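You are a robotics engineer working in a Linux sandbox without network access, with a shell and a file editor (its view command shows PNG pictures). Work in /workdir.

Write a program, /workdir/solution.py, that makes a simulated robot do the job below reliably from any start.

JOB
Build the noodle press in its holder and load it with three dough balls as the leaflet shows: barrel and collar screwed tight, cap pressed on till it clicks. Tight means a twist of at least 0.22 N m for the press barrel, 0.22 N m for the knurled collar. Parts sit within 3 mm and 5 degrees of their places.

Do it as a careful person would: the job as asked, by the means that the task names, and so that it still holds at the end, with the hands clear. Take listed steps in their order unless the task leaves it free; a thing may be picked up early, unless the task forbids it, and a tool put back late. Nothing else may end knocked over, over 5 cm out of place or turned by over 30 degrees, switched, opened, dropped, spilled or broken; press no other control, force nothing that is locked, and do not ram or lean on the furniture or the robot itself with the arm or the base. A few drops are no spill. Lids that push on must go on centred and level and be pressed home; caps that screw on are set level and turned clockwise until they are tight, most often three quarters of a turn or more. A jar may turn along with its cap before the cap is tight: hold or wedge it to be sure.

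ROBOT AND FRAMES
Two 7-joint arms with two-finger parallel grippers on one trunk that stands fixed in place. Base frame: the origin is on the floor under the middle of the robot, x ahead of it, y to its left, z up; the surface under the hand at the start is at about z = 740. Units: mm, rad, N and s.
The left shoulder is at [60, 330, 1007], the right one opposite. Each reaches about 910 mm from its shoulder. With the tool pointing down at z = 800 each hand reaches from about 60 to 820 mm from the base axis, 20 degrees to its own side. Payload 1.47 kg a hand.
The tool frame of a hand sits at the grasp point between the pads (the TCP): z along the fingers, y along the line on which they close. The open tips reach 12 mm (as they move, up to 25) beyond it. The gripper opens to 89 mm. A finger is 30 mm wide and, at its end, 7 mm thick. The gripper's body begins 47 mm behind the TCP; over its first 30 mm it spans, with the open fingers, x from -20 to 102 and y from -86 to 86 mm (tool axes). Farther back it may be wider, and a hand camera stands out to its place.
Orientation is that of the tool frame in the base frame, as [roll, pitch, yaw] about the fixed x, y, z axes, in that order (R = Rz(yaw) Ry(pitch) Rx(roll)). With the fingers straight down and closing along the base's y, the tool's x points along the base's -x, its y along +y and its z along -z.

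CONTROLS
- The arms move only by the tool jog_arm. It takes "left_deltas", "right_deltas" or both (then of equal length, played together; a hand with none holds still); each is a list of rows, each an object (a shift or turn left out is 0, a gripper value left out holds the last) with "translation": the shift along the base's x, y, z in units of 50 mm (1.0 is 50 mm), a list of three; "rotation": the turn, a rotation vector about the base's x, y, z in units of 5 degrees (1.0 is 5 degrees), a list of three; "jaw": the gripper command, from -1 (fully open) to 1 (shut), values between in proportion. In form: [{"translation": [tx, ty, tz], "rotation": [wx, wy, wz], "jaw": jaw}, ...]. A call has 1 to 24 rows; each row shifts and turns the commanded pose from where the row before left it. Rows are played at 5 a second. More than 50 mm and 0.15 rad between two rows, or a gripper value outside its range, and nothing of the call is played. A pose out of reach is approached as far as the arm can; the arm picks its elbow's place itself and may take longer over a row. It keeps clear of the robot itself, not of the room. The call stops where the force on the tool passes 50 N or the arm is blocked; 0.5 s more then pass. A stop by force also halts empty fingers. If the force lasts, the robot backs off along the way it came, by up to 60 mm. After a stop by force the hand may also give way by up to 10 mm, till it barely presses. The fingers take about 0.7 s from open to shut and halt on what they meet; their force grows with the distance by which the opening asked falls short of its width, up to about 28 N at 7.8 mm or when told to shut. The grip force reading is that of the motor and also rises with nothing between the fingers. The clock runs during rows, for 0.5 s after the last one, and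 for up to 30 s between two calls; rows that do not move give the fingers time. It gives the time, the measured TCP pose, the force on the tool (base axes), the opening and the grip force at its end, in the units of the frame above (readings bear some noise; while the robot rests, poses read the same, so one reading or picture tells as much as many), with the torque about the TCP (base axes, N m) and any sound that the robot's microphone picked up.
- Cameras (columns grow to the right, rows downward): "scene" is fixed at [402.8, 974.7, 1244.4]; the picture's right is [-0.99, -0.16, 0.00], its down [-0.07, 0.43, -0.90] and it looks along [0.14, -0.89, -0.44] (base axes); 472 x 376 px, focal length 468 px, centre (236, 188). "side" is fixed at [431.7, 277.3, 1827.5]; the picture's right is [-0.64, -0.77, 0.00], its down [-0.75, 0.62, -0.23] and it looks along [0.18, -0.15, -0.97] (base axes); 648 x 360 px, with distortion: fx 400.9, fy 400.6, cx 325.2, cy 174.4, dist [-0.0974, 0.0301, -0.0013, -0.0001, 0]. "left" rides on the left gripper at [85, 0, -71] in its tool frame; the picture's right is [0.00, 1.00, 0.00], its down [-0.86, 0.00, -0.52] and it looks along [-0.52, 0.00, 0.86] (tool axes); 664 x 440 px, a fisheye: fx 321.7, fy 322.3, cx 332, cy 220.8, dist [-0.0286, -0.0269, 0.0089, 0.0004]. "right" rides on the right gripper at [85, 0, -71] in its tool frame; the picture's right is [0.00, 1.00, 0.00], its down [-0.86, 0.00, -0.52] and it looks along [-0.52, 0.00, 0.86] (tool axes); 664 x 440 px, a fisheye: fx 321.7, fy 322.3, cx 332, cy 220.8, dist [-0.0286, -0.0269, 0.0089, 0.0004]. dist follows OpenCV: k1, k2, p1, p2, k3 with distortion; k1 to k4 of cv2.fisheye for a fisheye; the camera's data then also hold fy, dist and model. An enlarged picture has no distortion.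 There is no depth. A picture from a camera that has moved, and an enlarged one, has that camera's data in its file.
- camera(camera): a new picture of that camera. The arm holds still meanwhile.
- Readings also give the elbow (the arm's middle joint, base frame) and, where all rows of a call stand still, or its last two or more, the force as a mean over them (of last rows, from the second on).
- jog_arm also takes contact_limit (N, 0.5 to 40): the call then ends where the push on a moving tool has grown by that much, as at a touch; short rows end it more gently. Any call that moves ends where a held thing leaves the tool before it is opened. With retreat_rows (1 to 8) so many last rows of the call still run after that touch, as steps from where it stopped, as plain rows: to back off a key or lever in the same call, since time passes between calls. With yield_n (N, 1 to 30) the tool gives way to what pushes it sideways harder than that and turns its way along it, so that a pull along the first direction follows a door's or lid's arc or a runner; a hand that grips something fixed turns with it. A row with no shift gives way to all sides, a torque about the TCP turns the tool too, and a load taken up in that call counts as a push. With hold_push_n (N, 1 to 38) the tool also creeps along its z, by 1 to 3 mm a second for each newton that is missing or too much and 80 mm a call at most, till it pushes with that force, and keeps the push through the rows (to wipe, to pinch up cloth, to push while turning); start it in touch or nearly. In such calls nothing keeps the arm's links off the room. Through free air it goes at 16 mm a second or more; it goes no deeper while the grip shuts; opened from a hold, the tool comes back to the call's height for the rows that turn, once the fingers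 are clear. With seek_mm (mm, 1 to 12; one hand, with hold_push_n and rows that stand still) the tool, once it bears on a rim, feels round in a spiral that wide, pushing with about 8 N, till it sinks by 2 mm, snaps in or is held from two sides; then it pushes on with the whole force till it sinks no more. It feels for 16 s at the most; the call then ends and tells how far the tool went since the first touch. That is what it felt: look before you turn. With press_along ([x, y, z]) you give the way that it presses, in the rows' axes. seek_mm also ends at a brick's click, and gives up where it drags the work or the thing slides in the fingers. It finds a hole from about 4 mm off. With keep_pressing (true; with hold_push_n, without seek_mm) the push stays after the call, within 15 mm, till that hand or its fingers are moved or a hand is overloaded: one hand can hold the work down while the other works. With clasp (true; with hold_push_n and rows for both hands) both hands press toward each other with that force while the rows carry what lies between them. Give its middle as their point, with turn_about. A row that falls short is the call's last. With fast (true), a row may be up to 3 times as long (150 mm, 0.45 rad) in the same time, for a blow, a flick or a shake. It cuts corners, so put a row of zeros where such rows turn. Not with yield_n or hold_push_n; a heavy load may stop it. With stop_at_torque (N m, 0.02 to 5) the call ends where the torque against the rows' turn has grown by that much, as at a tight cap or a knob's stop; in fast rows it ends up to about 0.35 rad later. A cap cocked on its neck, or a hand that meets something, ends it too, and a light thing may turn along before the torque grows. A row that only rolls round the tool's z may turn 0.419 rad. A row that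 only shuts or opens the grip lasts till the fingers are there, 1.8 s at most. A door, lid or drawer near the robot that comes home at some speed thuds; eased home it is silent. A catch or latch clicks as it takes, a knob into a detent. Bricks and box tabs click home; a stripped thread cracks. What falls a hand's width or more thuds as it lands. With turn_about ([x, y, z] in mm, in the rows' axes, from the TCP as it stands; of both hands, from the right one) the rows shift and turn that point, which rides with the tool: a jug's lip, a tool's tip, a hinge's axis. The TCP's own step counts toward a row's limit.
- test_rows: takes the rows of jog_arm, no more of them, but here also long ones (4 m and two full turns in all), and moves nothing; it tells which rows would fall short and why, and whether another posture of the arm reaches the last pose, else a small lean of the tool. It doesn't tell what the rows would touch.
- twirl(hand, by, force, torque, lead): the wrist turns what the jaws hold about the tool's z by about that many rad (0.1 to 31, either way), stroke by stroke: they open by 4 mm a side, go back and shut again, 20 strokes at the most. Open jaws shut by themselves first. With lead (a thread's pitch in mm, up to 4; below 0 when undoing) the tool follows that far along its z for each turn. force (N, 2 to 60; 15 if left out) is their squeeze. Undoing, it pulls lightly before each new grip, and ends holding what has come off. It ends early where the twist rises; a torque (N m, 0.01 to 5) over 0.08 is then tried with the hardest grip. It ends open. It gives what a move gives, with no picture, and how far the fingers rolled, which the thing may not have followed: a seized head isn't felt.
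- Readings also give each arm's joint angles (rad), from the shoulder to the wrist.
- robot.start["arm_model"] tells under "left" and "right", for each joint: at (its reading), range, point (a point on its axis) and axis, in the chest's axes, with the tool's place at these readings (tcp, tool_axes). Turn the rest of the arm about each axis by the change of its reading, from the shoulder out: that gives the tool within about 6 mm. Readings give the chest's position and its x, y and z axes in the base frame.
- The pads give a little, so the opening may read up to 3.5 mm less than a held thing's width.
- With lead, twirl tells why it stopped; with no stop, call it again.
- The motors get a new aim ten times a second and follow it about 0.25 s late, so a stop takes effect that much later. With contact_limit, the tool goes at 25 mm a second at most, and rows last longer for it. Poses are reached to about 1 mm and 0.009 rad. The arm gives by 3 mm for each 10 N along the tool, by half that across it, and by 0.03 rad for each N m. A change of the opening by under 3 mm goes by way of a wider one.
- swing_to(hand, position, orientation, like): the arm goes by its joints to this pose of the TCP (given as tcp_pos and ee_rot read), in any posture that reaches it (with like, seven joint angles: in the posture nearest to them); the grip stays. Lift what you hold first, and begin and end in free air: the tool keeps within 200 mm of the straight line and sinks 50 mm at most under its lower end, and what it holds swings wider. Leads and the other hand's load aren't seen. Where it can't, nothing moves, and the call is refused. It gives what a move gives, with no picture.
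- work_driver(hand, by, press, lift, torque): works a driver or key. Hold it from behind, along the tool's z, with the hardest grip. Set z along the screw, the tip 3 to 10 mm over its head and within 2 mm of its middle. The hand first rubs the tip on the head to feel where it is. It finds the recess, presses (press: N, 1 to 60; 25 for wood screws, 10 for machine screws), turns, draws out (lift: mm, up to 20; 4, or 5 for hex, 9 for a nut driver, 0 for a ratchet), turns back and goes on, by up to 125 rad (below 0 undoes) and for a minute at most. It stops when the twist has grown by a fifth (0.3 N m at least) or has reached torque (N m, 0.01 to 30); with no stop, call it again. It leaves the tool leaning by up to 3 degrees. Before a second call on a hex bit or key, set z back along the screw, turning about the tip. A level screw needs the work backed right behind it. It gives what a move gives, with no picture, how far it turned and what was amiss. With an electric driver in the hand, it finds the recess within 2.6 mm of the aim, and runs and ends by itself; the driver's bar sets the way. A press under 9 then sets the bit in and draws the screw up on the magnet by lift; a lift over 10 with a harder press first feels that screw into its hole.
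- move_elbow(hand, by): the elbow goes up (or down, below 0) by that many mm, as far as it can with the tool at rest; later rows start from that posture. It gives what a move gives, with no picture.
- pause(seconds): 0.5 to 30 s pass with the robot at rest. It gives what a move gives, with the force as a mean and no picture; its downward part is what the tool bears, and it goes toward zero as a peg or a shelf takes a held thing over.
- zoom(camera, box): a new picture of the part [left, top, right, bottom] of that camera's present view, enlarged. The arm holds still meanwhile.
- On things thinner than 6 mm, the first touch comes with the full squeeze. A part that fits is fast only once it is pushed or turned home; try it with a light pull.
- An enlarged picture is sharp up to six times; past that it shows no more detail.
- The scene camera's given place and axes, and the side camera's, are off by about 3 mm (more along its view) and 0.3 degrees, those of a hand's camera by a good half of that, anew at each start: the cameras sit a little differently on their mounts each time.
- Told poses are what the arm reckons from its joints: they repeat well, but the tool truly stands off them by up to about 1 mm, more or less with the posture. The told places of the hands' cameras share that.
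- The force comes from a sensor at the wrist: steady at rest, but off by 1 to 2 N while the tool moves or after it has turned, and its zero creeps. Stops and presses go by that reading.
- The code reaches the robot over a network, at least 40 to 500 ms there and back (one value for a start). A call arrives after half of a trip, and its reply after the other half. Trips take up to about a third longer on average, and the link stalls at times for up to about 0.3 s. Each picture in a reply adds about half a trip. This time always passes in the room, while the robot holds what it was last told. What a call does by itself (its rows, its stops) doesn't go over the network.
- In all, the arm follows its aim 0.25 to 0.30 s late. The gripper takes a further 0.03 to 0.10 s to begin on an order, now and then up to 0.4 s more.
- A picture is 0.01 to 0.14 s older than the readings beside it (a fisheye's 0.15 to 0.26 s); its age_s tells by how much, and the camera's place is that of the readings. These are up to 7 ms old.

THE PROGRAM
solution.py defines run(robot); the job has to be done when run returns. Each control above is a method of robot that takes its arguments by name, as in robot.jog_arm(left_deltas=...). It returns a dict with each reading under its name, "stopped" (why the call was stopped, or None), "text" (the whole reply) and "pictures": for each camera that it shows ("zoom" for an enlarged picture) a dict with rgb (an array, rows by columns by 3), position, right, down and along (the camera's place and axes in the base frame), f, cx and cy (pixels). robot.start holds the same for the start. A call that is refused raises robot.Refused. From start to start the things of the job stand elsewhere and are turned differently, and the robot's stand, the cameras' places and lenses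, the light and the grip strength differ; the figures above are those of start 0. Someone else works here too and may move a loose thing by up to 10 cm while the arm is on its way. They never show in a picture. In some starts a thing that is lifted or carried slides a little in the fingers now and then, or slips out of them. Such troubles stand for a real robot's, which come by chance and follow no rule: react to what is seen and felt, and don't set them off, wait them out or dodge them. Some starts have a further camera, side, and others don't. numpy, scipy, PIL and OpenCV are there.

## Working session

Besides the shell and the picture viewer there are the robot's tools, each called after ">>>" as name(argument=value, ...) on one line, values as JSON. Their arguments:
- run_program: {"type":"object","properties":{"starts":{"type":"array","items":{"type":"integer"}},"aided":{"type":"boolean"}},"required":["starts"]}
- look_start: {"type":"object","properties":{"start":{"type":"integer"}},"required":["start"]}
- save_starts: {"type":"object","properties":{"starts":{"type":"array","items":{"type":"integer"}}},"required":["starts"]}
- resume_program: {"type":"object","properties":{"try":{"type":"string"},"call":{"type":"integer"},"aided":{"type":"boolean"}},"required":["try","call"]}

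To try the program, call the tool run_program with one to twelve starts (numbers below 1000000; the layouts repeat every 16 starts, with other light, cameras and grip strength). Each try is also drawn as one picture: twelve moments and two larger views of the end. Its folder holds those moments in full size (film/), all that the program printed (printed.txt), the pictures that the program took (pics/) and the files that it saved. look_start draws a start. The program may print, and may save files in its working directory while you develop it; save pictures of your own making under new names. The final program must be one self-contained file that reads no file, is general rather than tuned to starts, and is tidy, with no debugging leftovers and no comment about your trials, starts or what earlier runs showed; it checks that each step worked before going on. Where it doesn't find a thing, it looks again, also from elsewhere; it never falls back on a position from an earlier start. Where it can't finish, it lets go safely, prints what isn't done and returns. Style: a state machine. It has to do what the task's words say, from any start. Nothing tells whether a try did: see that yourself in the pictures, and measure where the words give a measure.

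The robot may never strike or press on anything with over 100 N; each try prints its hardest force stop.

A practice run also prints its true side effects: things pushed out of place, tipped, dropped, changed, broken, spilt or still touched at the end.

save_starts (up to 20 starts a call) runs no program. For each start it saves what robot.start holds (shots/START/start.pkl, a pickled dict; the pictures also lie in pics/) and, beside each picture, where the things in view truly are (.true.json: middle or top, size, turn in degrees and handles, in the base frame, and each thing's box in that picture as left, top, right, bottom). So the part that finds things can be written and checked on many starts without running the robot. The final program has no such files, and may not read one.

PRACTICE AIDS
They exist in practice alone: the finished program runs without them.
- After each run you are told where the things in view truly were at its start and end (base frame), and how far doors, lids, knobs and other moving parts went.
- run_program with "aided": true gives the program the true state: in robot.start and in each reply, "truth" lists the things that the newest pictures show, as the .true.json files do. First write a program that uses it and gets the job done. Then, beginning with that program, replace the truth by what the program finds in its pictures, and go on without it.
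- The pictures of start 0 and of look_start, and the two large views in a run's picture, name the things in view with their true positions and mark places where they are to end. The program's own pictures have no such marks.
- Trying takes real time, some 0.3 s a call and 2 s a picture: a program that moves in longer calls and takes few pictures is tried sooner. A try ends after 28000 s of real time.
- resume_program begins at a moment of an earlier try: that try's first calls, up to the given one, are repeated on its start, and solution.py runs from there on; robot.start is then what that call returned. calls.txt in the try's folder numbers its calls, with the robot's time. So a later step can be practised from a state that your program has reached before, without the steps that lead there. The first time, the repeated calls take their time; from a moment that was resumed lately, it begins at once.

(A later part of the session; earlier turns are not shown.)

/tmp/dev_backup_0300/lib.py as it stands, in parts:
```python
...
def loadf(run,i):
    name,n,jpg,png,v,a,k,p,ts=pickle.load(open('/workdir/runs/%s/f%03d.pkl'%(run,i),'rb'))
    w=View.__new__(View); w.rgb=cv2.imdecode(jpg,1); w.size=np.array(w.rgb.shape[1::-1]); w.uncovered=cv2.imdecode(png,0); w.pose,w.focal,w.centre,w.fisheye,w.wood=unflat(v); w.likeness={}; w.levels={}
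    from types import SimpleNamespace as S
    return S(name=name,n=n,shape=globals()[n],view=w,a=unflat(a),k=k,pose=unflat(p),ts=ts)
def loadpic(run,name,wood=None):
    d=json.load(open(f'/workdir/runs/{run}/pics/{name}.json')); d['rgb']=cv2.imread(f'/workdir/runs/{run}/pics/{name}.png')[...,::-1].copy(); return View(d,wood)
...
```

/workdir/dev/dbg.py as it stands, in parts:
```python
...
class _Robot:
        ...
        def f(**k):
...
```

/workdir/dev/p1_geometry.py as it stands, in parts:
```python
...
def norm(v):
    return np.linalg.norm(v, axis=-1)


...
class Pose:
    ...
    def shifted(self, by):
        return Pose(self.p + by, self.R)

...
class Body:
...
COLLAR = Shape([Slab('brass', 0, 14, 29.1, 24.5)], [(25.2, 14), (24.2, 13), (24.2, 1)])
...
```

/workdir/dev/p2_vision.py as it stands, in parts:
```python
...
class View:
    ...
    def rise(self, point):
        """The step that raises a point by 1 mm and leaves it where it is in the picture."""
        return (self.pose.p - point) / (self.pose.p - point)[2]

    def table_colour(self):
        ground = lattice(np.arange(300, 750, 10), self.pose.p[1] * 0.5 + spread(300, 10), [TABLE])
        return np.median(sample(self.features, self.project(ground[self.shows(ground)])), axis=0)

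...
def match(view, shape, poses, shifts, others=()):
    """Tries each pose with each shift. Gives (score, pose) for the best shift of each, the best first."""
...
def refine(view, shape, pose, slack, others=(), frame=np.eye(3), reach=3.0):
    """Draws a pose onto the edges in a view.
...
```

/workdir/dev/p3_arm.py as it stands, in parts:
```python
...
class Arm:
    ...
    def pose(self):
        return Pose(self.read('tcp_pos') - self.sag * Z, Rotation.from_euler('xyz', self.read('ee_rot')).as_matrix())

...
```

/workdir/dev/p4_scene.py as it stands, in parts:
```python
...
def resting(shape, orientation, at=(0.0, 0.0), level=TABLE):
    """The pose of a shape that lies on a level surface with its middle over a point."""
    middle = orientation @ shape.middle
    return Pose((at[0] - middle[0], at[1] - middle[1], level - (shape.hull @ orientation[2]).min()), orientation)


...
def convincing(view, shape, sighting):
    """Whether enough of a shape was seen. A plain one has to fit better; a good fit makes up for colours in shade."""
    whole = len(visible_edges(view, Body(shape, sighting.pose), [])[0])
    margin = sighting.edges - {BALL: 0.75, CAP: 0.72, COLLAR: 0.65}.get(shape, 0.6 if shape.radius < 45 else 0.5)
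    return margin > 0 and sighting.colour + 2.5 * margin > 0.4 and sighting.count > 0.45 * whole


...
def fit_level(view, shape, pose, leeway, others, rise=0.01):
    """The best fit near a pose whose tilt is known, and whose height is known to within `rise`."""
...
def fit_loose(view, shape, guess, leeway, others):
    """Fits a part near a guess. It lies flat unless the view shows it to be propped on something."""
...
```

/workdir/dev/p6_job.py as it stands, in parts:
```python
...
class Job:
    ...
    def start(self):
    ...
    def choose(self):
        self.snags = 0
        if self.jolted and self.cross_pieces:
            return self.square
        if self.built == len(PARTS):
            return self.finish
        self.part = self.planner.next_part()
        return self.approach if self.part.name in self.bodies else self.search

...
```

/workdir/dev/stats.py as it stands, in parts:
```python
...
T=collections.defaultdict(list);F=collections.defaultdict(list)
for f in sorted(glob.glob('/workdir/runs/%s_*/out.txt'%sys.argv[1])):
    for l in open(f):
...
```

View /workdir/pics/m1.png

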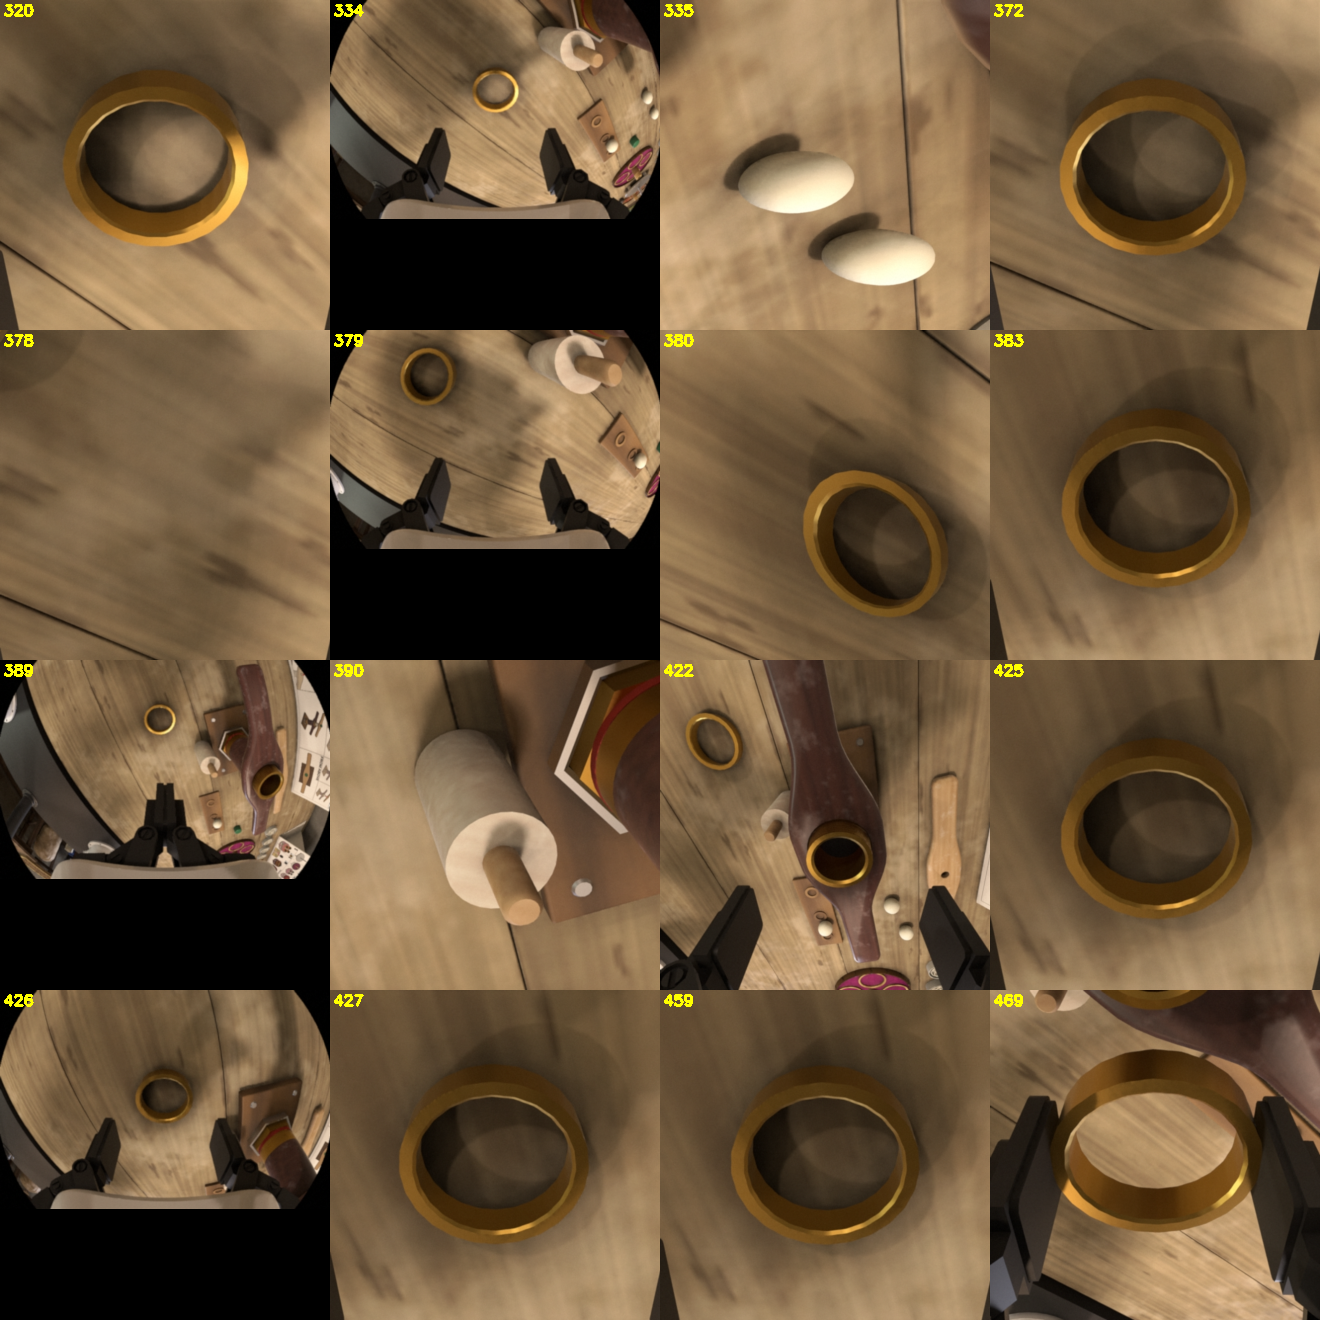

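```bash
cd /workdir/dev; cat > t101.py <<'E'
from lib import *
run='055_start101'
print(sorted(os.listdir(f'/workdir/runs/{run}/pics'))[:24])
fs=[f[:-4] for f in sorted(os.listdir(f'/workdir/runs/{run}/pics')) if f.endswith('right.png')]
wood=loadpic(run,fs[2]).table_colour(); print(fs[:4],wood)
for n in ['366_zoom','421_zoom','432_zoom','476_zoom','478_zoom','511_zoom']:
    v=loadpic(run,n,wood)
    d=v.pose.R@np.array([*((np.array([325,335])-v.centre)/v.focal),1]); p=v.pose.p+d*(747-v.pose.p[2])/d[2]
    g=resting(COLLAR,np.eye(3),p)
    fits=[fit_level(v,COLLAR,g.shifted(h*v.rise(p)),5,[],5) for h in (-10,-5,0,5,10)]
    b=max(fits,key=lambda f:f.edges)
    print(n,v.pose.p,b.pose.p,round(b.edges,2),round(b.colour,2),[(round(f.pose.p[2],1),round(f.edges,2)) for f in fits])
E
python3 t101.py
```

```text
['000_left.json', '000_left.png', '000_right.json', '000_right.png', '000_scene.json', '000_scene.png', '000_side.json', '000_side.png', '001_left.json', '001_left.png', '002_right.json', '002_right.png', '004_left.json', '004_left.png', '006_right.json', '006_right.png', '007_left.json', '007_left.png', '008_right.json', '008_right.png', '011_left.json', '011_left.png', '012_zoom.json', '012_zoom.png']
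['000_right', '002_right', '006_right', '008_right'] [ 0.21 -0.33  4.85]
366_zoom [489.6  28.7 891.9] [427.77 -26.7  736.65] 0.92 1.0 [(np.float64(736.6), np.float64(0.91)), (np.float64(736.6), np.float64(0.91)), (np.float64(736.6), np.float64(0.92)), (np.float64(736.6), np.float64(0.92)), (np.float64(736.7), np.float64(0.92))]
421_zoom [502.   13.5 889.2] [428.57 -27.43 737.18] 0.91 1.0 [(np.float64(737.1), np.float64(0.89)), (np.float64(737.2), np.float64(0.9)), (np.float64(737.2), np.float64(0.9)), (np.float64(737.2), np.float64(0.9)), (np.float64(737.2), np.float64(0.91))]
432_zoom [476.4 147.5 889.3] [453.51  65.75 737.69] 0.94 1.0 [(np.float64(737.6), np.float64(0.93)), (np.float64(737.6), np.float64(0.93)), (np.float64(737.7), np.float64(0.93)), (np.float64(737.7), np.float64(0.94)), (np.float64(737.7), np.float64(0.94))]
476_zoom [486.3 142.9 889.4] [463.96  61.96 739.39] 0.95 1.0 [(np.float64(739.3), np.float64(0.93)), (np.float64(739.3), np.float64(0.93)), (np.float64(739.4), np.float64(0.94)), (np.float64(739.4), np.float64(0.94)), (np.float64(739.4), np.float64(0.95))]
478_zoom [486.1 142.9 889.5] [463.49  61.63 738.21] 0.95 1.0 [(np.float64(738.1), np.float64(0.94)), (np.float64(738.2), np.float64(0.94)), (np.float64(738.2), np.float64(0.95)), (np.float64(738.2), np.float64(0.95)), (np.float64(738.2), np.float64(0.95))]
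511_zoom [486.6 140.8 889.4] [463.64  61.55 738.36] 0.95 1.0 [(np.float64(738.3), np.float64(0.93)), (np.float64(738.3), np.float64(0.94)), (np.float64(738.3), np.float64(0.94)), (np.float64(738.3), np.float64(0.94)), (np.float64(738.4), np.float64(0.95))]
```

```bash
cd /workdir/runs/055_start101; awk '$1>=88 && $1<246 {printf "%s:%.1f:%s ", $1,$2-p,substr($4,1,2)} {p=$2}' calls.txt; cd /workdir/dev; cat > t101b.py <<'E'
from lib import *
run='055_start101'
wood=loadpic(run,'006_right').table_colour()
for dz in (0,1,2,2.5,3,3.35,-1,-2):
    v=loadpic(run,'476_zoom',wood); v.pose=v.pose.shifted(dz*Z)
    s=fit_loose(v,COLLAR,resting(COLLAR,np.eye(3),(464,62)),8,[])
    print('error',round(dz-.6,2),s.pose.p,round(s.edges,2),convincing(v,COLLAR,s))
E
echo; python3 t101b.py
```

```text
88:0.8:jo 89:0.8:jo 90:1.4:jo 91:1.8:jo 92:4.7:jo 93:0.1:zo 94:0.7:zo 95:3.9:jo 96:1.0:jo 97:0.8:jo 98:0.8:jo 99:0.8:jo 100:1.8:jo 101:1.2:jo 102:1.2:jo 103:1.0:jo 104:0.0:zo 105:8.4:jo 106:1.2:jo 107:5.7:jo 108:1.9:jo 109:0.1:zo 110:3.2:jo 111:1.4:jo 112:0.8:jo 113:0.9:jo 114:0.8:jo 115:0.8:jo 116:2.1:jo 117:1.8:jo 118:6.3:jo 119:3.7:jo 120:0.1:zo 121:8.2:jo 122:1.6:jo 123:2.3:jo 124:1.2:jo 125:1.6:jo 126:1.0:jo 127:0.1:zo 128:2.0:jo 129:3.2:jo 130:0.1:ca 131:0.1:zo 132:1.0:zo 133:4.6:jo 134:0.1:ca 135:0.1:zo 136:0.5:zo 137:2.5:jo 138:0.1:ca 139:2.8:jo 140:3.8:jo 141:0.1:ca 142:0.1:zo 143:0.4:zo 144:0.5:zo 145:0.4:zo 146:2.9:jo 147:0.1:ca 148:3.0:jo 149:0.1:ca 150:4.0:jo 151:0.0:ca 152:0.1:zo 153:4.5:jo 154:0.1:ca 155:5.8:jo 156:1.0:jo 157:0.1:ca 158:4.2:jo 159:4.7:jo 160:0.1:ca 161:3.8:jo 162:0.1:ca 163:0.1:zo 164:5.5:jo 165:1.2:jo 166:5.8:jo 167:1.0:jo 168:0.0:zo 169:3.3:jo 170:3.1:jo 171:1.0:jo 172:0.8:jo 173:0.8:jo 174:0.9:jo 175:0.8:jo 176:1.4:jo 177:1.8:jo 178:3.9:jo 179:0.1:ca 180:0.1:zo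 181:0.5:zo 182:1.4:zo 183:3.3:jo 184:0.1:ca 185:0.1:zo 186:0.5:zo 187:0.6:zo 188:0.4:zo 189:0.5:zo 190:0.8:zo 191:2.6:jo 192:0.1:ca 193:2.6:jo 194:4.1:jo 195:0.0:ca 196:0.1:zo 197:2.8:jo 198:0.1:ca 199:3.1:jo 200:0.0:ca 201:3.8:jo 202:0.1:ca 203:3.8:jo 204:0.1:ca 205:5.7:jo 206:1.0:jo 207:0.1:ca 208:4.3:jo 209:4.8:jo 210:0.0:ca 211:4.0:jo 212:0.1:ca 213:0.1:zo 214:6.6:jo 215:3.3:sw 216:1.6:jo 217:4.7:jo 218:0.1:zo 219:3.4:jo 220:3.1:jo 221:1.1:jo 222:0.7:jo 223:0.8:jo 224:0.8:jo 225:0.8:jo 226:1.8:jo 227:1.8:jo 228:4.7:jo 229:0.1:zo 230:0.7:zo 231:3.9:jo 232:1.0:jo 233:0.8:jo 234:0.8:jo 235:0.8:jo 236:3.9:jo 237:1.2:jo 238:1.2:jo 239:1.0:jo 240:0.1:zo 241:6.3:jo 242:1.0:jo 243:4.9:jo 244:0.1:zo 245:6.3:jo 
error -0.6 [464.05  62.28 740.  ] 0.9 True
error 0.4 [463.9   61.75 740.  ] 0.93 True
error 1.4 [463.75  61.23 740.  ] 0.8 True
error 1.9 [463.69  60.96 740.  ] 0.7 True
error 2.4 [463.73  60.65 740.  ] 0.59 False
error 2.75 [463.87  60.42 740.  ] 0.57 False
error -1.6 [464.22  62.83 740.  ] 0.73 True
error -2.6 [464.79  63.29 740.  ] 0.59 False
```

```bash
cd /workdir/dev; cat > tg.py <<'E'
from lib import *
import re,sys
from multiprocessing import Pool
def one(run):
    out=[]; arm='?'; sag={'left':0,'right':0}; pend=[]
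    for l in open(f'/workdir/runs/{run}/out.txt'):
        m=re.match(r'\s+#(\d+) fit_(loose|level) (\w+)',l)
        if re.match(r'\[\d+',l): state=l.split(']')[1].split()[0]
        if m and state in('approach','carry'):
            f=loadf(run,int(m[1])); pose=f.pose
            if pose.tilt>1 : continue
            b=Body(f.shape,pose)
            if norm(b.hull-f.view.pose.p).min()>200: continue
            s=fit_level(f.view,f.shape,pose,2,f.a[2],5)
            s0=refine(f.view,f.shape,pose,(9,9,.01,.01,.01,.01),f.a[2])
            out.append((f.n+('h' if state=='carry' else ''),s.pose.p[2]-pose.p[2],s.edges,s0.edges))
    return run,out
runs=[r.split('/')[-1] for r in sorted(glob.glob('/workdir/runs/05[016]_*')) if os.path.exists(r+'/out.txt')]
with Pool(8) as p:
    for run,out in p.map(one,runs): print(run,' '.join(f'{n[:4]}{"h"*(n[-1]=="h")}{e:+.1f}({a:.2f}/{b:.2f})'.replace('0.','.') for n,e,a,b in out))
E
nproc; timeout 550 python3 tg.py; grep -h GAUGE ../runs/056_*/out.txt
```

```text
2
050_start50 SEAL+.0(.90/.91) SEAL-2.5(.91/.62) SEAL-.0(.90/.90) SEAL-1.3(.89/.79) SEAL-.1(.90/.90) SEAL+.4(.91/.91) SEAL-1.3(.89/.80) SEAL-.3(.90/.90) SEAL-1.6(.89/.74) SEAL-.0(.89/.89) SEAL+1.4(.90/.75) SEAL+1.7(.92/.72)
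051_start58 RING-2.1(.81/.62) RING-.0(.81/.80) RING-1.0(.82/.78) HOLDh-.0(.91/.90) DIE+.4(.91/.90) RINGh+1.2(.90/.83) SEAL+.0(.93/.93) SEAL-.0(.93/.93) SEAL-.0(.93/.93) SEAL+.0(.94/.94) SEAL+.0(.93/.94) RINGh-.1(.76/.76) BARR-3.9(.92/.59) BARR-.1(.91/.91) RINGh+.6(.84/.84) BALL+2.3(.97/.84) BALL-.0(.94/.94) BALL+.1(.94/.94) CAP+.3(.98/.97) YOKE+3.1(.80/.55) YOKE-.0(.81/.81) BARRh+1.9(.90/.62) COLL-5.5(.91/.42) COLL-.0(.90/.90) COLL+4.2(.87/.48) COLL-.0(.88/.88) COLL+.5(.96/.94) BARRh+1.9(.91/.60) BALL+1.4(.94/.89) BARRh+2.3(.92/.61) BALL-4.8(.96/.45) BALL-.3(.96/.96) BARRh+1.7(.84/.57) BALL-2.1(.94/.85) BALL-.2(.94/.94) BARRh-.6(.89/.86) PEG-1.7(.81/.77) PEG-.1(.82/.82) BARRh+1.6(.91/.80) BAR+.0(.89/.89) BAR-.0(.89/.89) CAP+.7(.96/.94)
051_start59 RING-.1(.82/.83) HOLDh+.2(.89/.89) DIE+4.5(.92/.60) DIE-.0(.92/.92) DIE+.8(.94/.92) RINGh+1.6(.86/.76) SEAL-3.4(.93/.55) SEAL-.0(.92/.92) RINGh+.5(.82/.82) BARR+.4(.91/.89) BARR-1.3(.90/.75) BARR-.0(.89/.89) BARR+.0(.86/.86) RINGh-.5(.78/.79) CAP+1.8(.97/.88) YOKE-.9(.79/.73) BARRh+.1(.84/.84) COLL+.2(.95/.95) COLL-1.5(.96/.78) COLL-.0(.96/.96) BARRh+1.8(.93/.59) BALL-5.7(.95/.55) BALL-.2(.95/.95) BARRh+.5(.86/.86) BALL+.3(.97/.96) BARRh+.5(.89/.88) BALL+.2(.93/.93) BARRh+1.7(.90/.66) PEG+4.3(.80/.50) PEG+.0(.82/.82) BARRh+1.7(.88/.71) CAP-4.2(.97/.65) CAP-.3(.97/.97)
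051_start60 RING+.7(.89/.86) HOLDh-.0(.90/.90) DIE+.7(.83/.82) RINGh+.9(.87/.83) SEAL-.0(.93/.93) SEAL+.0(.93/.93) SEAL+.4(.93/.91) RINGh+.9(.83/.79) BARR+.2(.76/.75) RINGh+1.5(.85/.81) BALL-1.0(.96/.93) YOKE-1.7(.76/.65) YOKE+.0(.76/.76) YOKE+3.7(.74/.47) YOKE-.0(.75/.75) BARRh-1.4(.86/.68) BARRh-1.2(.85/.72) YOKE-3.0(.77/.37) YOKE-.1(.76/.76) BARRh+.2(.86/.85) COLL-1.1(.95/.84) BARRh-1.1(.94/.75) BALL-1.6(.92/.87) BARRh-1.0(.90/.80) BALL-.2(.98/.98) BARRh+.8(.86/.83) BALL+4.4(.98/.58) BALL+.0(.98/.98) BARRh+.9(.84/.81) PEG-1.3(.81/.78) PEG-.7(.82/.81) PEG-6.2(.86/.44) PEG+.0(.86/.86) PEG+.0(.81/.81) PEG+.4(.84/.83) PEG-.0(.86/.86) PEG-.0(.85/.84) PEG+.6(.81/.81) PEG-.2(.78/.78) PEG-.1(.82/.81) PEG-4.8(.83/.54) PEG-.1(.84/.84) PEG+.1(.84/.84) PEG+.1(.83/.83) PEG-3.7(.84/.62) PEG-.2(.84/.84) PEG-1.1(.84/.81) PEG-.5(.86/.85) PEG+3.6(.80/.62) PEG-.1(.79/.79) PEG-3.2(.84/.66) PEG+.0(.84/.83) PEG+3.4(.84/.66) PEG-.0(.84/.84) PEG-.6(.83/.82) PEG+.0(.83/.83) PEG-.7(.83/.82) PEG+.8(.84/.80) PEG-.1(.80/.80) PEG-.2(.82/.82) PEG-4.7(.84/.54) PEG-.3(.84/.84) PEG+.2(.82/.81) PEG+.0(.85/.85) PEG+.1(.78/.78) PEG-.5(.82/.82) PEG-.5(.84/.83) PEG-3.8(.81/.61) PEG-.1(.81/.82) PEG+3.3(.83/.64) PEG-.0(.83/.83)
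051_start61 RING+.9(.89/.85) HOLDh+.4(.93/.91) DIE+.4(.94/.93) RINGh+1.4(.87/.77) RINGh-.1(.81/.81) BARR-.7(.88/.84) RINGh+.6(.80/.84) BALL-1.8(.93/.86) CAP-1.9(.98/.89) CAP-.3(.98/.97) YOKE+1.6(.55/.55) YOKE-.1(.76/.76) BARRh+1.6(.82/.62) COLL-3.4(.95/.54) COLL-.0(.95/.95) BARRh+.4(.94/.91) BALL-.7(.95/.94) BARRh+.6(.92/.89) BALL+4.6(.94/.59) BALL-.1(.94/.94) BARRh+1.1(.92/.81) BALL-1.2(.97/.93) BARRh+.3(.90/.90) PEG+.3(.90/.90) BARRh+2.0(.90/.70) BAR+.0(.91/.91) BAR+.0(.91/.91) BAR+.4(.89/.88) BAR+.2(.87/.86) CAP-6.0(.98/.56) CAP-.1(.99/.99)
051_start62 RING+2.0(.79/.65) HOLDh+.6(.89/.83) DIE-3.9(.86/.53) DIE+.0(.87/.75) DIE+.0(.88/.88) DIE-.7(.86/.85) RINGh+.3(.86/.86) SEAL+.0(.93/.93) SEAL-.0(.94/.94) RINGh-.3(.82/.82) BARR-1.0(.87/.81) RINGh+.7(.81/.81) BALL-2.8(.94/.78) BALL-.3(.94/.94) YOKE-5.2(.75/.45) YOKE-.0(.78/.78) YOKE+.0(.86/.86) YOKE+3.5(.79/.43) YOKE-.1(.77/.76) BARRh+.3(.82/.81) BARRh+.8(.82/.78) COLL+3.6(.92/.54) COLL-.0(.92/.92) BARRh+.8(.88/.80) BALL-.6(.95/.96) BARRh+1.0(.83/.78) BALL+.4(.95/.94) BARRh+1.0(.78/.76) BALL+.1(.95/.95) BARRh+.9(.83/.80) PEG-1.8(.81/.78) PEG-.2(.81/.81) PEG+.2(.82/.82) BARRh+2.6(.85/.58) BAR-1.8(.95/.83) BAR-.1(.95/.95) BAR-.4(.82/.82) CAP-1.2(.98/.94)
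051_start63 RING+1.6(.06/.06) RING+.9(.85/.82) HOLDh+.0(.89/.89) DIE-5.3(.91/.53) DIE-.0(.90/.90) RINGh+.9(.89/.84) SEAL+.0(.90/.90) SEAL-.1(.92/.91) RINGh+.1(.72/.72) BARR-.3(.91/.90) RINGh+.7(.79/.79) BALL+1.1(.94/.92) YOKE-2.2(.83/.58) YOKE-.0(.83/.83) BARRh+1.6(.84/.61) BARRh+1.5(.85/.67) COLL+.4(.91/.89) BARRh+1.3(.90/.69) BALL+.3(.91/.90) BARRh+1.5(.86/.72)
056_start101 RING+1.4(.88/.79) HOLDh+.0(.92/.92) DIE+1.2(.91/.86) RINGh+1.2(.87/.81) RINGh+.8(.74/.71) BARR+.8(.89/.84) RINGh+1.5(.84/.80) BALL-2.3(.94/.83) BALL-.3(.94/.94) YOKE-.4(.75/.74) BARRh+.2(.80/.80) COLL-.4(.96/.94) BARRh+.4(.91/.87) BALL+2.2(.94/.83) BARRh-.0(.90/.90) BALL-.0(.93/.93) BALL+.1(.93/.93) BALL+.3(.94/.93) BARRh+.0(.89/.89) BALL-1.9(.95/.87) BALL-.2(.95/.95) BARRh+1.7(.88/.66) PEG+.5(.82/.79) BARRh+.6(.86/.83) BARRh+.7(.84/.80) BAR-.5(.88/.87) CAP+.5(.97/.96)
056_start102 RING+1.2(.89/.83) HOLDh+.5(.93/.89) DIE+.9(.95/.91) RINGh+.9(.89/.84) SEAL+1.3(.91/.78) SEAL-.1(.94/.93) BARR+1.4(.88/.76) SEAL+.3(.91/.90) RINGh+1.5(.82/.76) BARR+1.0(.87/.82) RINGh+1.7(.85/.78) BALL-.4(.92/.92) CAP+.6(.98/.96) YOKE-1.2(.76/.72) YOKE-.0(.85/.85) BARRh+1.0(.85/.74) COLL-.5(.94/.91) BARRh+1.5(.91/.65) BALL-.8(.94/.90) BARRh+.9(.91/.85) BALL-.6(.94/.93) BARRh+1.4(.90/.68) BALL-.1(.95/.95) BARRh+1.4(.91/.74) PEG+.8(.83/.83) BARRh+1.7(.90/.75) BAR+1.2(.76/.70) BAR-.3(.89/.89) CAP-.9(.98/.95)
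056_start104 RING+.6(.85/.84) HOLDh-.4(.91/.87) DIE+2.0(.04/.02) DIE+.9(.93/.90) RINGh+.5(.86/.86) SEAL+.4(.93/.92) RINGh+.5(.84/.83) BARR-.1(.84/.84) RINGh+1.2(.82/.80) PEG-1.3(.87/.83) YOKE-.1(.72/.72) YOKE+1.4(.80/.64) BARRh+2.0(.81/.57) COLL+2.1(.92/.64) COLL+2.8(.95/.58) COLL+.3(.96/.95) BARRh+.9(.93/.83) BALL-.7(.95/.94) BARRh+2.4(.93/.52) BALL+.6(.96/.95) BARRh+.7(.91/.88) BALL-.5(.95/.95) BARRh+.8(.90/.86) PEG-1.0(.79/.76) BARRh+1.2(.90/.85) BAR+.7(.92/.91) BAR+1.0(.88/.82) CAP-.3(.84/.83)
     GAUGE right BALL 0.0 -> -2.1
     GAUGE right BARREL -2.1 -> 1.1
     GAUGE right BALL 1.1 -> 7.9
     GAUGE right BARREL 7.9 -> 1.3
     GAUGE right BALL 1.3 -> -0.4
     GAUGE left YOKE 0.0 -> -1.6
     GAUGE left BALL -1.6 -> 1.6
     GAUGE left BALL 1.6 -> 0.0
```

```bash
cd /workdir/runs/055_start102; awk '$1>=160 && $1<470 {printf "%s:%.1f:%s ", $1,$2-p,substr($4,1,2)} {p=$2}' calls.txt
```

```text
160:0.1:zo 161:1.7:jo 162:2.9:jo 163:0.1:zo 164:5.5:jo 165:1.4:jo 166:0.9:jo 167:0.9:jo 168:0.8:jo 169:0.8:jo 170:1.5:jo 171:1.8:jo 172:2.4:jo 173:0.1:zo 174:0.7:zo 175:3.8:jo 176:1.0:jo 177:2.1:jo 178:1.4:jo 179:28.3:tw 180:28.8:tw 181:28.9:tw 182:12.3:tw 183:1.0:jo 184:3.2:jo 185:1.1:jo 186:3.5:jo 187:3.3:jo 188:0.1:zo 189:4.0:jo 190:1.2:jo 191:1.0:jo 192:1.4:jo 193:1.8:jo 194:6.1:jo 195:1.0:jo 196:1.6:jo 197:2.4:jo 198:1.2:jo 199:2.0:jo 200:1.0:jo 201:0.1:zo 202:13.0:jo 203:4.0:jo 204:3.7:sw 205:1.4:jo 206:4.7:jo 207:0.1:zo 208:3.9:jo 209:1.4:jo 210:0.9:jo 211:0.8:jo 212:1.0:jo 213:0.8:jo 214:1.4:jo 215:1.8:jo 216:5.6:jo 217:0.1:zo 218:1.9:jo 219:2.7:jo 220:1.2:jo 221:1.6:jo 222:1.1:jo 223:0.1:zo 224:11.1:jo 225:0.8:jo 226:1.3:jo 227:5.9:jo 228:0.0:zo 229:4.5:jo 230:1.3:jo 231:3.0:jo 232:0.1:zo 233:1.2:ca 234:4.4:jo 235:0.1:ca 236:1.2:zo 237:4.9:jo 238:3.9:jo 239:0.1:zo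 240:4.6:jo 241:1.2:jo 242:0.8:jo 243:0.9:jo 244:0.8:jo 245:0.8:jo 246:1.8:jo 247:1.9:jo 248:3.8:jo 249:1.5:jo 250:1.6:jo 251:1.2:jo 252:1.6:jo 253:1.0:jo 254:0.1:zo 255:5.3:jo 256:2.4:jo 257:0.1:zo 258:5.5:jo 259:1.2:jo 260:0.9:jo 261:0.8:jo 262:0.9:jo 263:0.8:jo 264:1.4:jo 265:1.9:jo 266:3.4:jo 267:0.1:zo 268:0.6:zo 269:1.5:jo 270:0.9:jo 271:0.1:zo 272:0.6:zo 273:1.5:jo 274:3.1:jo 275:1.6:jo 276:2.2:jo 277:1.2:jo 278:3.0:jo 279:1.1:jo 280:0.0:zo 281:5.0:jo 282:1.0:jo 283:0.1:zo 284:4.3:jo 285:1.2:jo 286:0.8:jo 287:0.9:jo 288:0.8:jo 289:0.8:jo 290:1.8:jo 291:1.8:jo 292:2.9:jo 293:0.1:zo 294:0.6:zo 295:4.8:jo 296:1.1:jo 297:1.7:jo 298:0.1:zo 299:5.5:jo 300:1.3:jo 301:1.3:jo 302:1.6:jo 303:1.1:jo 304:0.1:zo 305:0.6:zo 306:2.3:jo 307:4.1:jo 308:0.0:zo 309:4.0:jo 310:1.2:jo 311:0.8:jo 312:0.9:jo 313:0.8:jo 314:0.8:jo 315:1.8:jo 316:1.8:jo 317:5.8:jo 318:0.1:zo 319:0.8:zo 320:3.7:jo 321:1.0:jo 322:2.6:jo 323:1.4:jo 324:28.2:tw 325:28.8:tw 326:28.7:tw 327:12.5:tw 328:1.1:jo 329:1.4:jo 330:1.0:jo 331:0.1:zo 332:2.3:jo 333:4.8:jo 334:0.1:zo 335:3.8:jo 336:1.3:jo 337:0.8:jo 338:1.0:jo 339:1.8:jo 340:1.8:jo 341:4.8:jo 342:0.2:zo 343:0.3:zo 344:3.6:jo 345:1.0:jo 346:0.8:jo 347:0.8:jo 348:1.9:jo 349:1.2:jo 350:1.8:jo 351:1.0:jo 352:1.9:jo 353:0.1:zo 354:5.0:jo 355:2.0:jo 356:5.2:jo 357:0.1:zo 358:3.7:jo 359:1.2:jo 360:0.9:jo 361:1.4:jo 362:1.8:jo 363:4.9:jo 364:0.1:zo 365:0.4:zo 366:3.5:jo 367:1.0:jo 368:0.9:jo 369:0.8:jo 370:0.8:jo 371:1.9:jo 372:1.2:jo 373:1.6:jo 374:1.1:jo 375:1.6:jo 376:0.1:zo 377:8.0:jo 378:1.6:jo 379:5.4:jo 380:0.1:zo 381:4.2:jo 382:1.4:jo 383:0.9:jo 384:0.8:jo 385:0.8:jo 386:0.9:jo 387:1.4:jo 388:1.8:jo 389:4.3:jo 390:0.1:zo 391:0.4:zo 392:3.7:jo 393:1.1:jo 394:0.8:jo 395:0.8:jo 396:0.8:jo 397:1.7:jo 398:1.2:jo 399:1.8:jo 400:1.1:jo 401:2.4:jo 402:0.1:zo 403:5.4:jo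 404:1.2:jo 405:4.7:jo 406:0.1:zo 407:5.4:jo 408:1.3:jo 409:1.2:jo 410:1.9:jo 411:4.3:jo 412:0.1:zo 413:0.6:zo 414:1.7:jo 415:0.8:jo 416:0.8:jo 417:0.1:zo 418:0.7:zo 419:1.6:jo 420:0.8:jo 421:2.6:jo 422:0.8:jo 423:1.8:jo 424:5.4:jo 425:5.4:jo 426:5.5:jo 427:3.2:jo 428:1.4:jo 429:3.3:jo 430:1.2:jo 431:0.0:zo 432:8.1:jo 433:1.3:jo 434:4.2:jo 435:0.1:zo 436:5.6:jo 437:1.2:jo 438:0.8:jo 439:1.0:jo 440:0.8:jo 441:0.9:jo 442:1.2:jo 443:1.9:jo 444:5.4:jo 445:0.1:zo 446:0.6:zo 447:3.8:jo 448:1.0:jo 449:0.9:jo 450:0.8:jo 451:5.8:jo 452:1.2:jo 453:3.2:jo 454:1.1:jo 455:0.0:zo 456:6.2:jo 457:4.2:jo 458:3.8:sw 459:1.1:jo 460:5.7:jo 461:0.1:zo 462:5.7:jo 463:1.0:jo 464:0.8:jo 465:1.5:jo 466:1.8:jo 467:7.4:jo 468:5.4:jo 469:1.5:jo 
```

```bash
cd /workdir; cat > solution.py <<'E'
def run(robot):
    print(robot.start['text'][:1500])
E
```

```text
(no output)
```

>>> resume_program(try="055_start102", call=414)

```text
start 102: the program ran to its end; ended at 921 s after 0 calls; force stops 0; side effects: np peg is still touched; picture: runs/057_start102/film.png
truly, at the start (base frame, mm): six-sided die ring middle [536.0, 211.0, 757.0], turned 171.0 degrees; seven-hole die middle [454.0, 367.0, 747.0], turned 46.0 degrees; rubber seal middle [625.0, 366.0, 742.0], turned 89.0 degrees; dark handle yoke middle [787.0, 358.0, 749.0], turned -92.0 degrees; stiff dough ball middle [708.0, 277.0, 754.0], turned 23.0 degrees; stiff dough ball middle [680.0, -244.0, 754.0], turned 137.0 degrees; stiff dough ball middle [522.0, -6.0, 754.0], turned -61.0 degrees; plunger peg middle [685.0, -157.0, 792.0], turned 61.0 degrees; pale plunger bar middle [792.0, -32.0, 748.0], turned 80.0 degrees; press barrel middle [628.0, 282.0, 803.0], turned -75.0 degrees; knurled collar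 middle [436.0, -104.0, 747.0], turned 156.0 degrees; plunger cap middle [673.0, -50.0, 750.0], turned 7.0 degrees
truly, at the end (base frame, mm): six-sided die ring middle [645.0, 120.0, 771.0], turned -151.0 degrees; seven-hole die middle [645.0, 120.0, 789.0], turned 88.0 degrees; rubber seal middle [645.0, 120.0, 776.0], turned 11.0 degrees; dark handle yoke middle [645.0, 119.0, 880.0], turned -90.0 degrees; stiff dough ball middle [646.0, 124.0, 810.0], turned 113.0 degrees; stiff dough ball middle [645.0, 115.0, 836.0], turned -9.0 degrees; stiff dough ball middle [646.0, 124.0, 863.0], turned -73.0 degrees; plunger peg middle [611.0, 83.0, 978.0], turned 45.0 degrees; pale plunger bar middle [792.0, -32.0, 748.0], turned 80.0 degrees; press barrel middle [645.0, 120.0, 842.0], turned -99.0 degrees; knurled collar middle [645.0, 120.0, 896.0], turned -124.0 degrees; plunger cap middle [530.0, 78.0, 750.0], turned -53.0 degrees; press leaflet middle [965.0, 153.0, 873.0], turned -92.0 degrees
t: 920.6
left_tcp_pos: [269.8, 449.5, 1059.0]
left_ee_rot: [-3.137, 0.0, -2.1]
left_contact_force: [1.8, 1.2, 1.0]
left_moment: [-0.17, 0.26, 0.0]
left_opening: 42.4
left_gripper_force: 0.0
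left_joint angles: [0.148, -0.937, -0.4, 2.429, -0.316, 1.602, -2.208]
left_elbow: [-142.1, 381.0, 1220.1]
right_tcp_pos: [613.0, 83.8, 997.4]
right_ee_rot: [3.141, -0.264, 0.775]
right_contact_force: [0.1, 0.1, -0.6]
right_moment: [-0.01, 0.01, -0.01]
right_opening: 35.7
right_gripper_force: 27.6
right_joint angles: [3.067, -1.145, -1.557, 1.169, -1.271, 1.497, 0.351]
right_elbow: [329.9, -298.0, 1128.9]
right hand out of reach, approached as far as the arm can: row 2 (row 2: joint 1 at its end (1 is at the shoulder); short by 4.0 mm and 0.0 rad)
right joints allow a turn about the tool's z of: [2.618, -3.316]
chest position: [-0.2, -0.0, 1006.9]
chest axes: [[1.0, 0.0, 0.0], [0.0, 1.0, 0.0001], [0.0, -0.0001, 1.0]]
```

>>> resume_program(try="055_start101", call=239)

```text
start 101: the program ran to its end; ended at 413 s after 0 calls; force stops 0; side effects: none; picture: runs/058_start101/film.png
truly, at the start (base frame, mm): six-sided die ring middle [473.0, 233.0, 757.0], turned -69.0 degrees; seven-hole die middle [461.0, 123.0, 747.0], turned 60.0 degrees; rubber seal middle [632.0, 270.0, 749.0], turned 75.0 degrees; dark handle yoke middle [735.0, 204.0, 749.0], turned -93.0 degrees; stiff dough ball middle [521.0, -266.0, 762.0], turned 48.0 degrees; stiff dough ball middle [592.0, -173.0, 754.0], turned -79.0 degrees; stiff dough ball middle [672.0, -318.0, 754.0], turned 88.0 degrees; plunger peg middle [525.0, -28.0, 792.0], turned 146.0 degrees; pale plunger bar middle [738.0, -185.0, 748.0], turned -87.0 degrees; press barrel middle [576.0, 121.0, 803.0], turned -129.0 degrees; knurled collar middle [426.0, -27.0, 747.0], turned 38.0 degrees; plunger cap middle [589.0, -353.0, 750.0], turned 114.0 degrees
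truly, at the end (base frame, mm): six-sided die ring middle [595.0, -29.0, 771.0], turned 150.0 degrees; seven-hole die middle [595.0, -30.0, 789.0], turned 150.0 degrees; rubber seal middle [596.0, -29.0, 776.0], turned 65.0 degrees; dark handle yoke middle [735.0, 204.0, 749.0], turned -93.0 degrees; stiff dough ball middle [521.0, -266.0, 762.0], turned 48.0 degrees; stiff dough ball middle [592.0, -173.0, 754.0], turned -79.0 degrees; stiff dough ball middle [672.0, -318.0, 754.0], turned 88.0 degrees; plunger peg middle [525.0, -28.0, 792.0], turned 146.0 degrees; pale plunger bar middle [738.0, -185.0, 748.0], turned -87.0 degrees; press barrel middle [576.0, 121.0, 803.0], turned -129.0 degrees; knurled collar middle [426.0, -27.0, 747.0], turned 38.0 degrees; plunger cap middle [589.0, -353.0, 750.0], turned 114.0 degrees; press leaflet middle [898.0, -58.0, 873.0], turned -90.0 degrees
t: 413.2
left_tcp_pos: [270.4, 449.6, 1061.0]
left_ee_rot: [3.141, -0.003, -2.101]
left_contact_force: [0.5, -0.5, -0.5]
left_moment: [0.07, 0.08, -0.01]
left_opening: 74.8
left_gripper_force: 0.0
left_joint angles: [-0.466, -0.82, -0.033, 2.433, -0.023, 1.532, -2.59]
left_elbow: [-100.0, 251.0, 1244.9]
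right_tcp_pos: [593.9, -32.2, 848.9]
right_ee_rot: [3.1, 0.0, 2.875]
right_contact_force: [-0.1, -0.3, -0.3]
right_moment: [0.04, -0.01, -0.01]
right_opening: 71.1
right_gripper_force: 0.1
right_joint angles: [0.227, 0.599, 0.337, 1.602, -0.194, 0.946, -2.257]
right_elbow: [257.0, -267.0, 1221.1]
right joints allow a turn about the tool's z of: [5.934, -1.222]
chest position: [-0.1, 0.1, 1007.1]
chest axes: [[1.0, 0.0, -0.0001], [0.0, 1.0, 0.0], [0.0001, 0.0, 1.0]]
```

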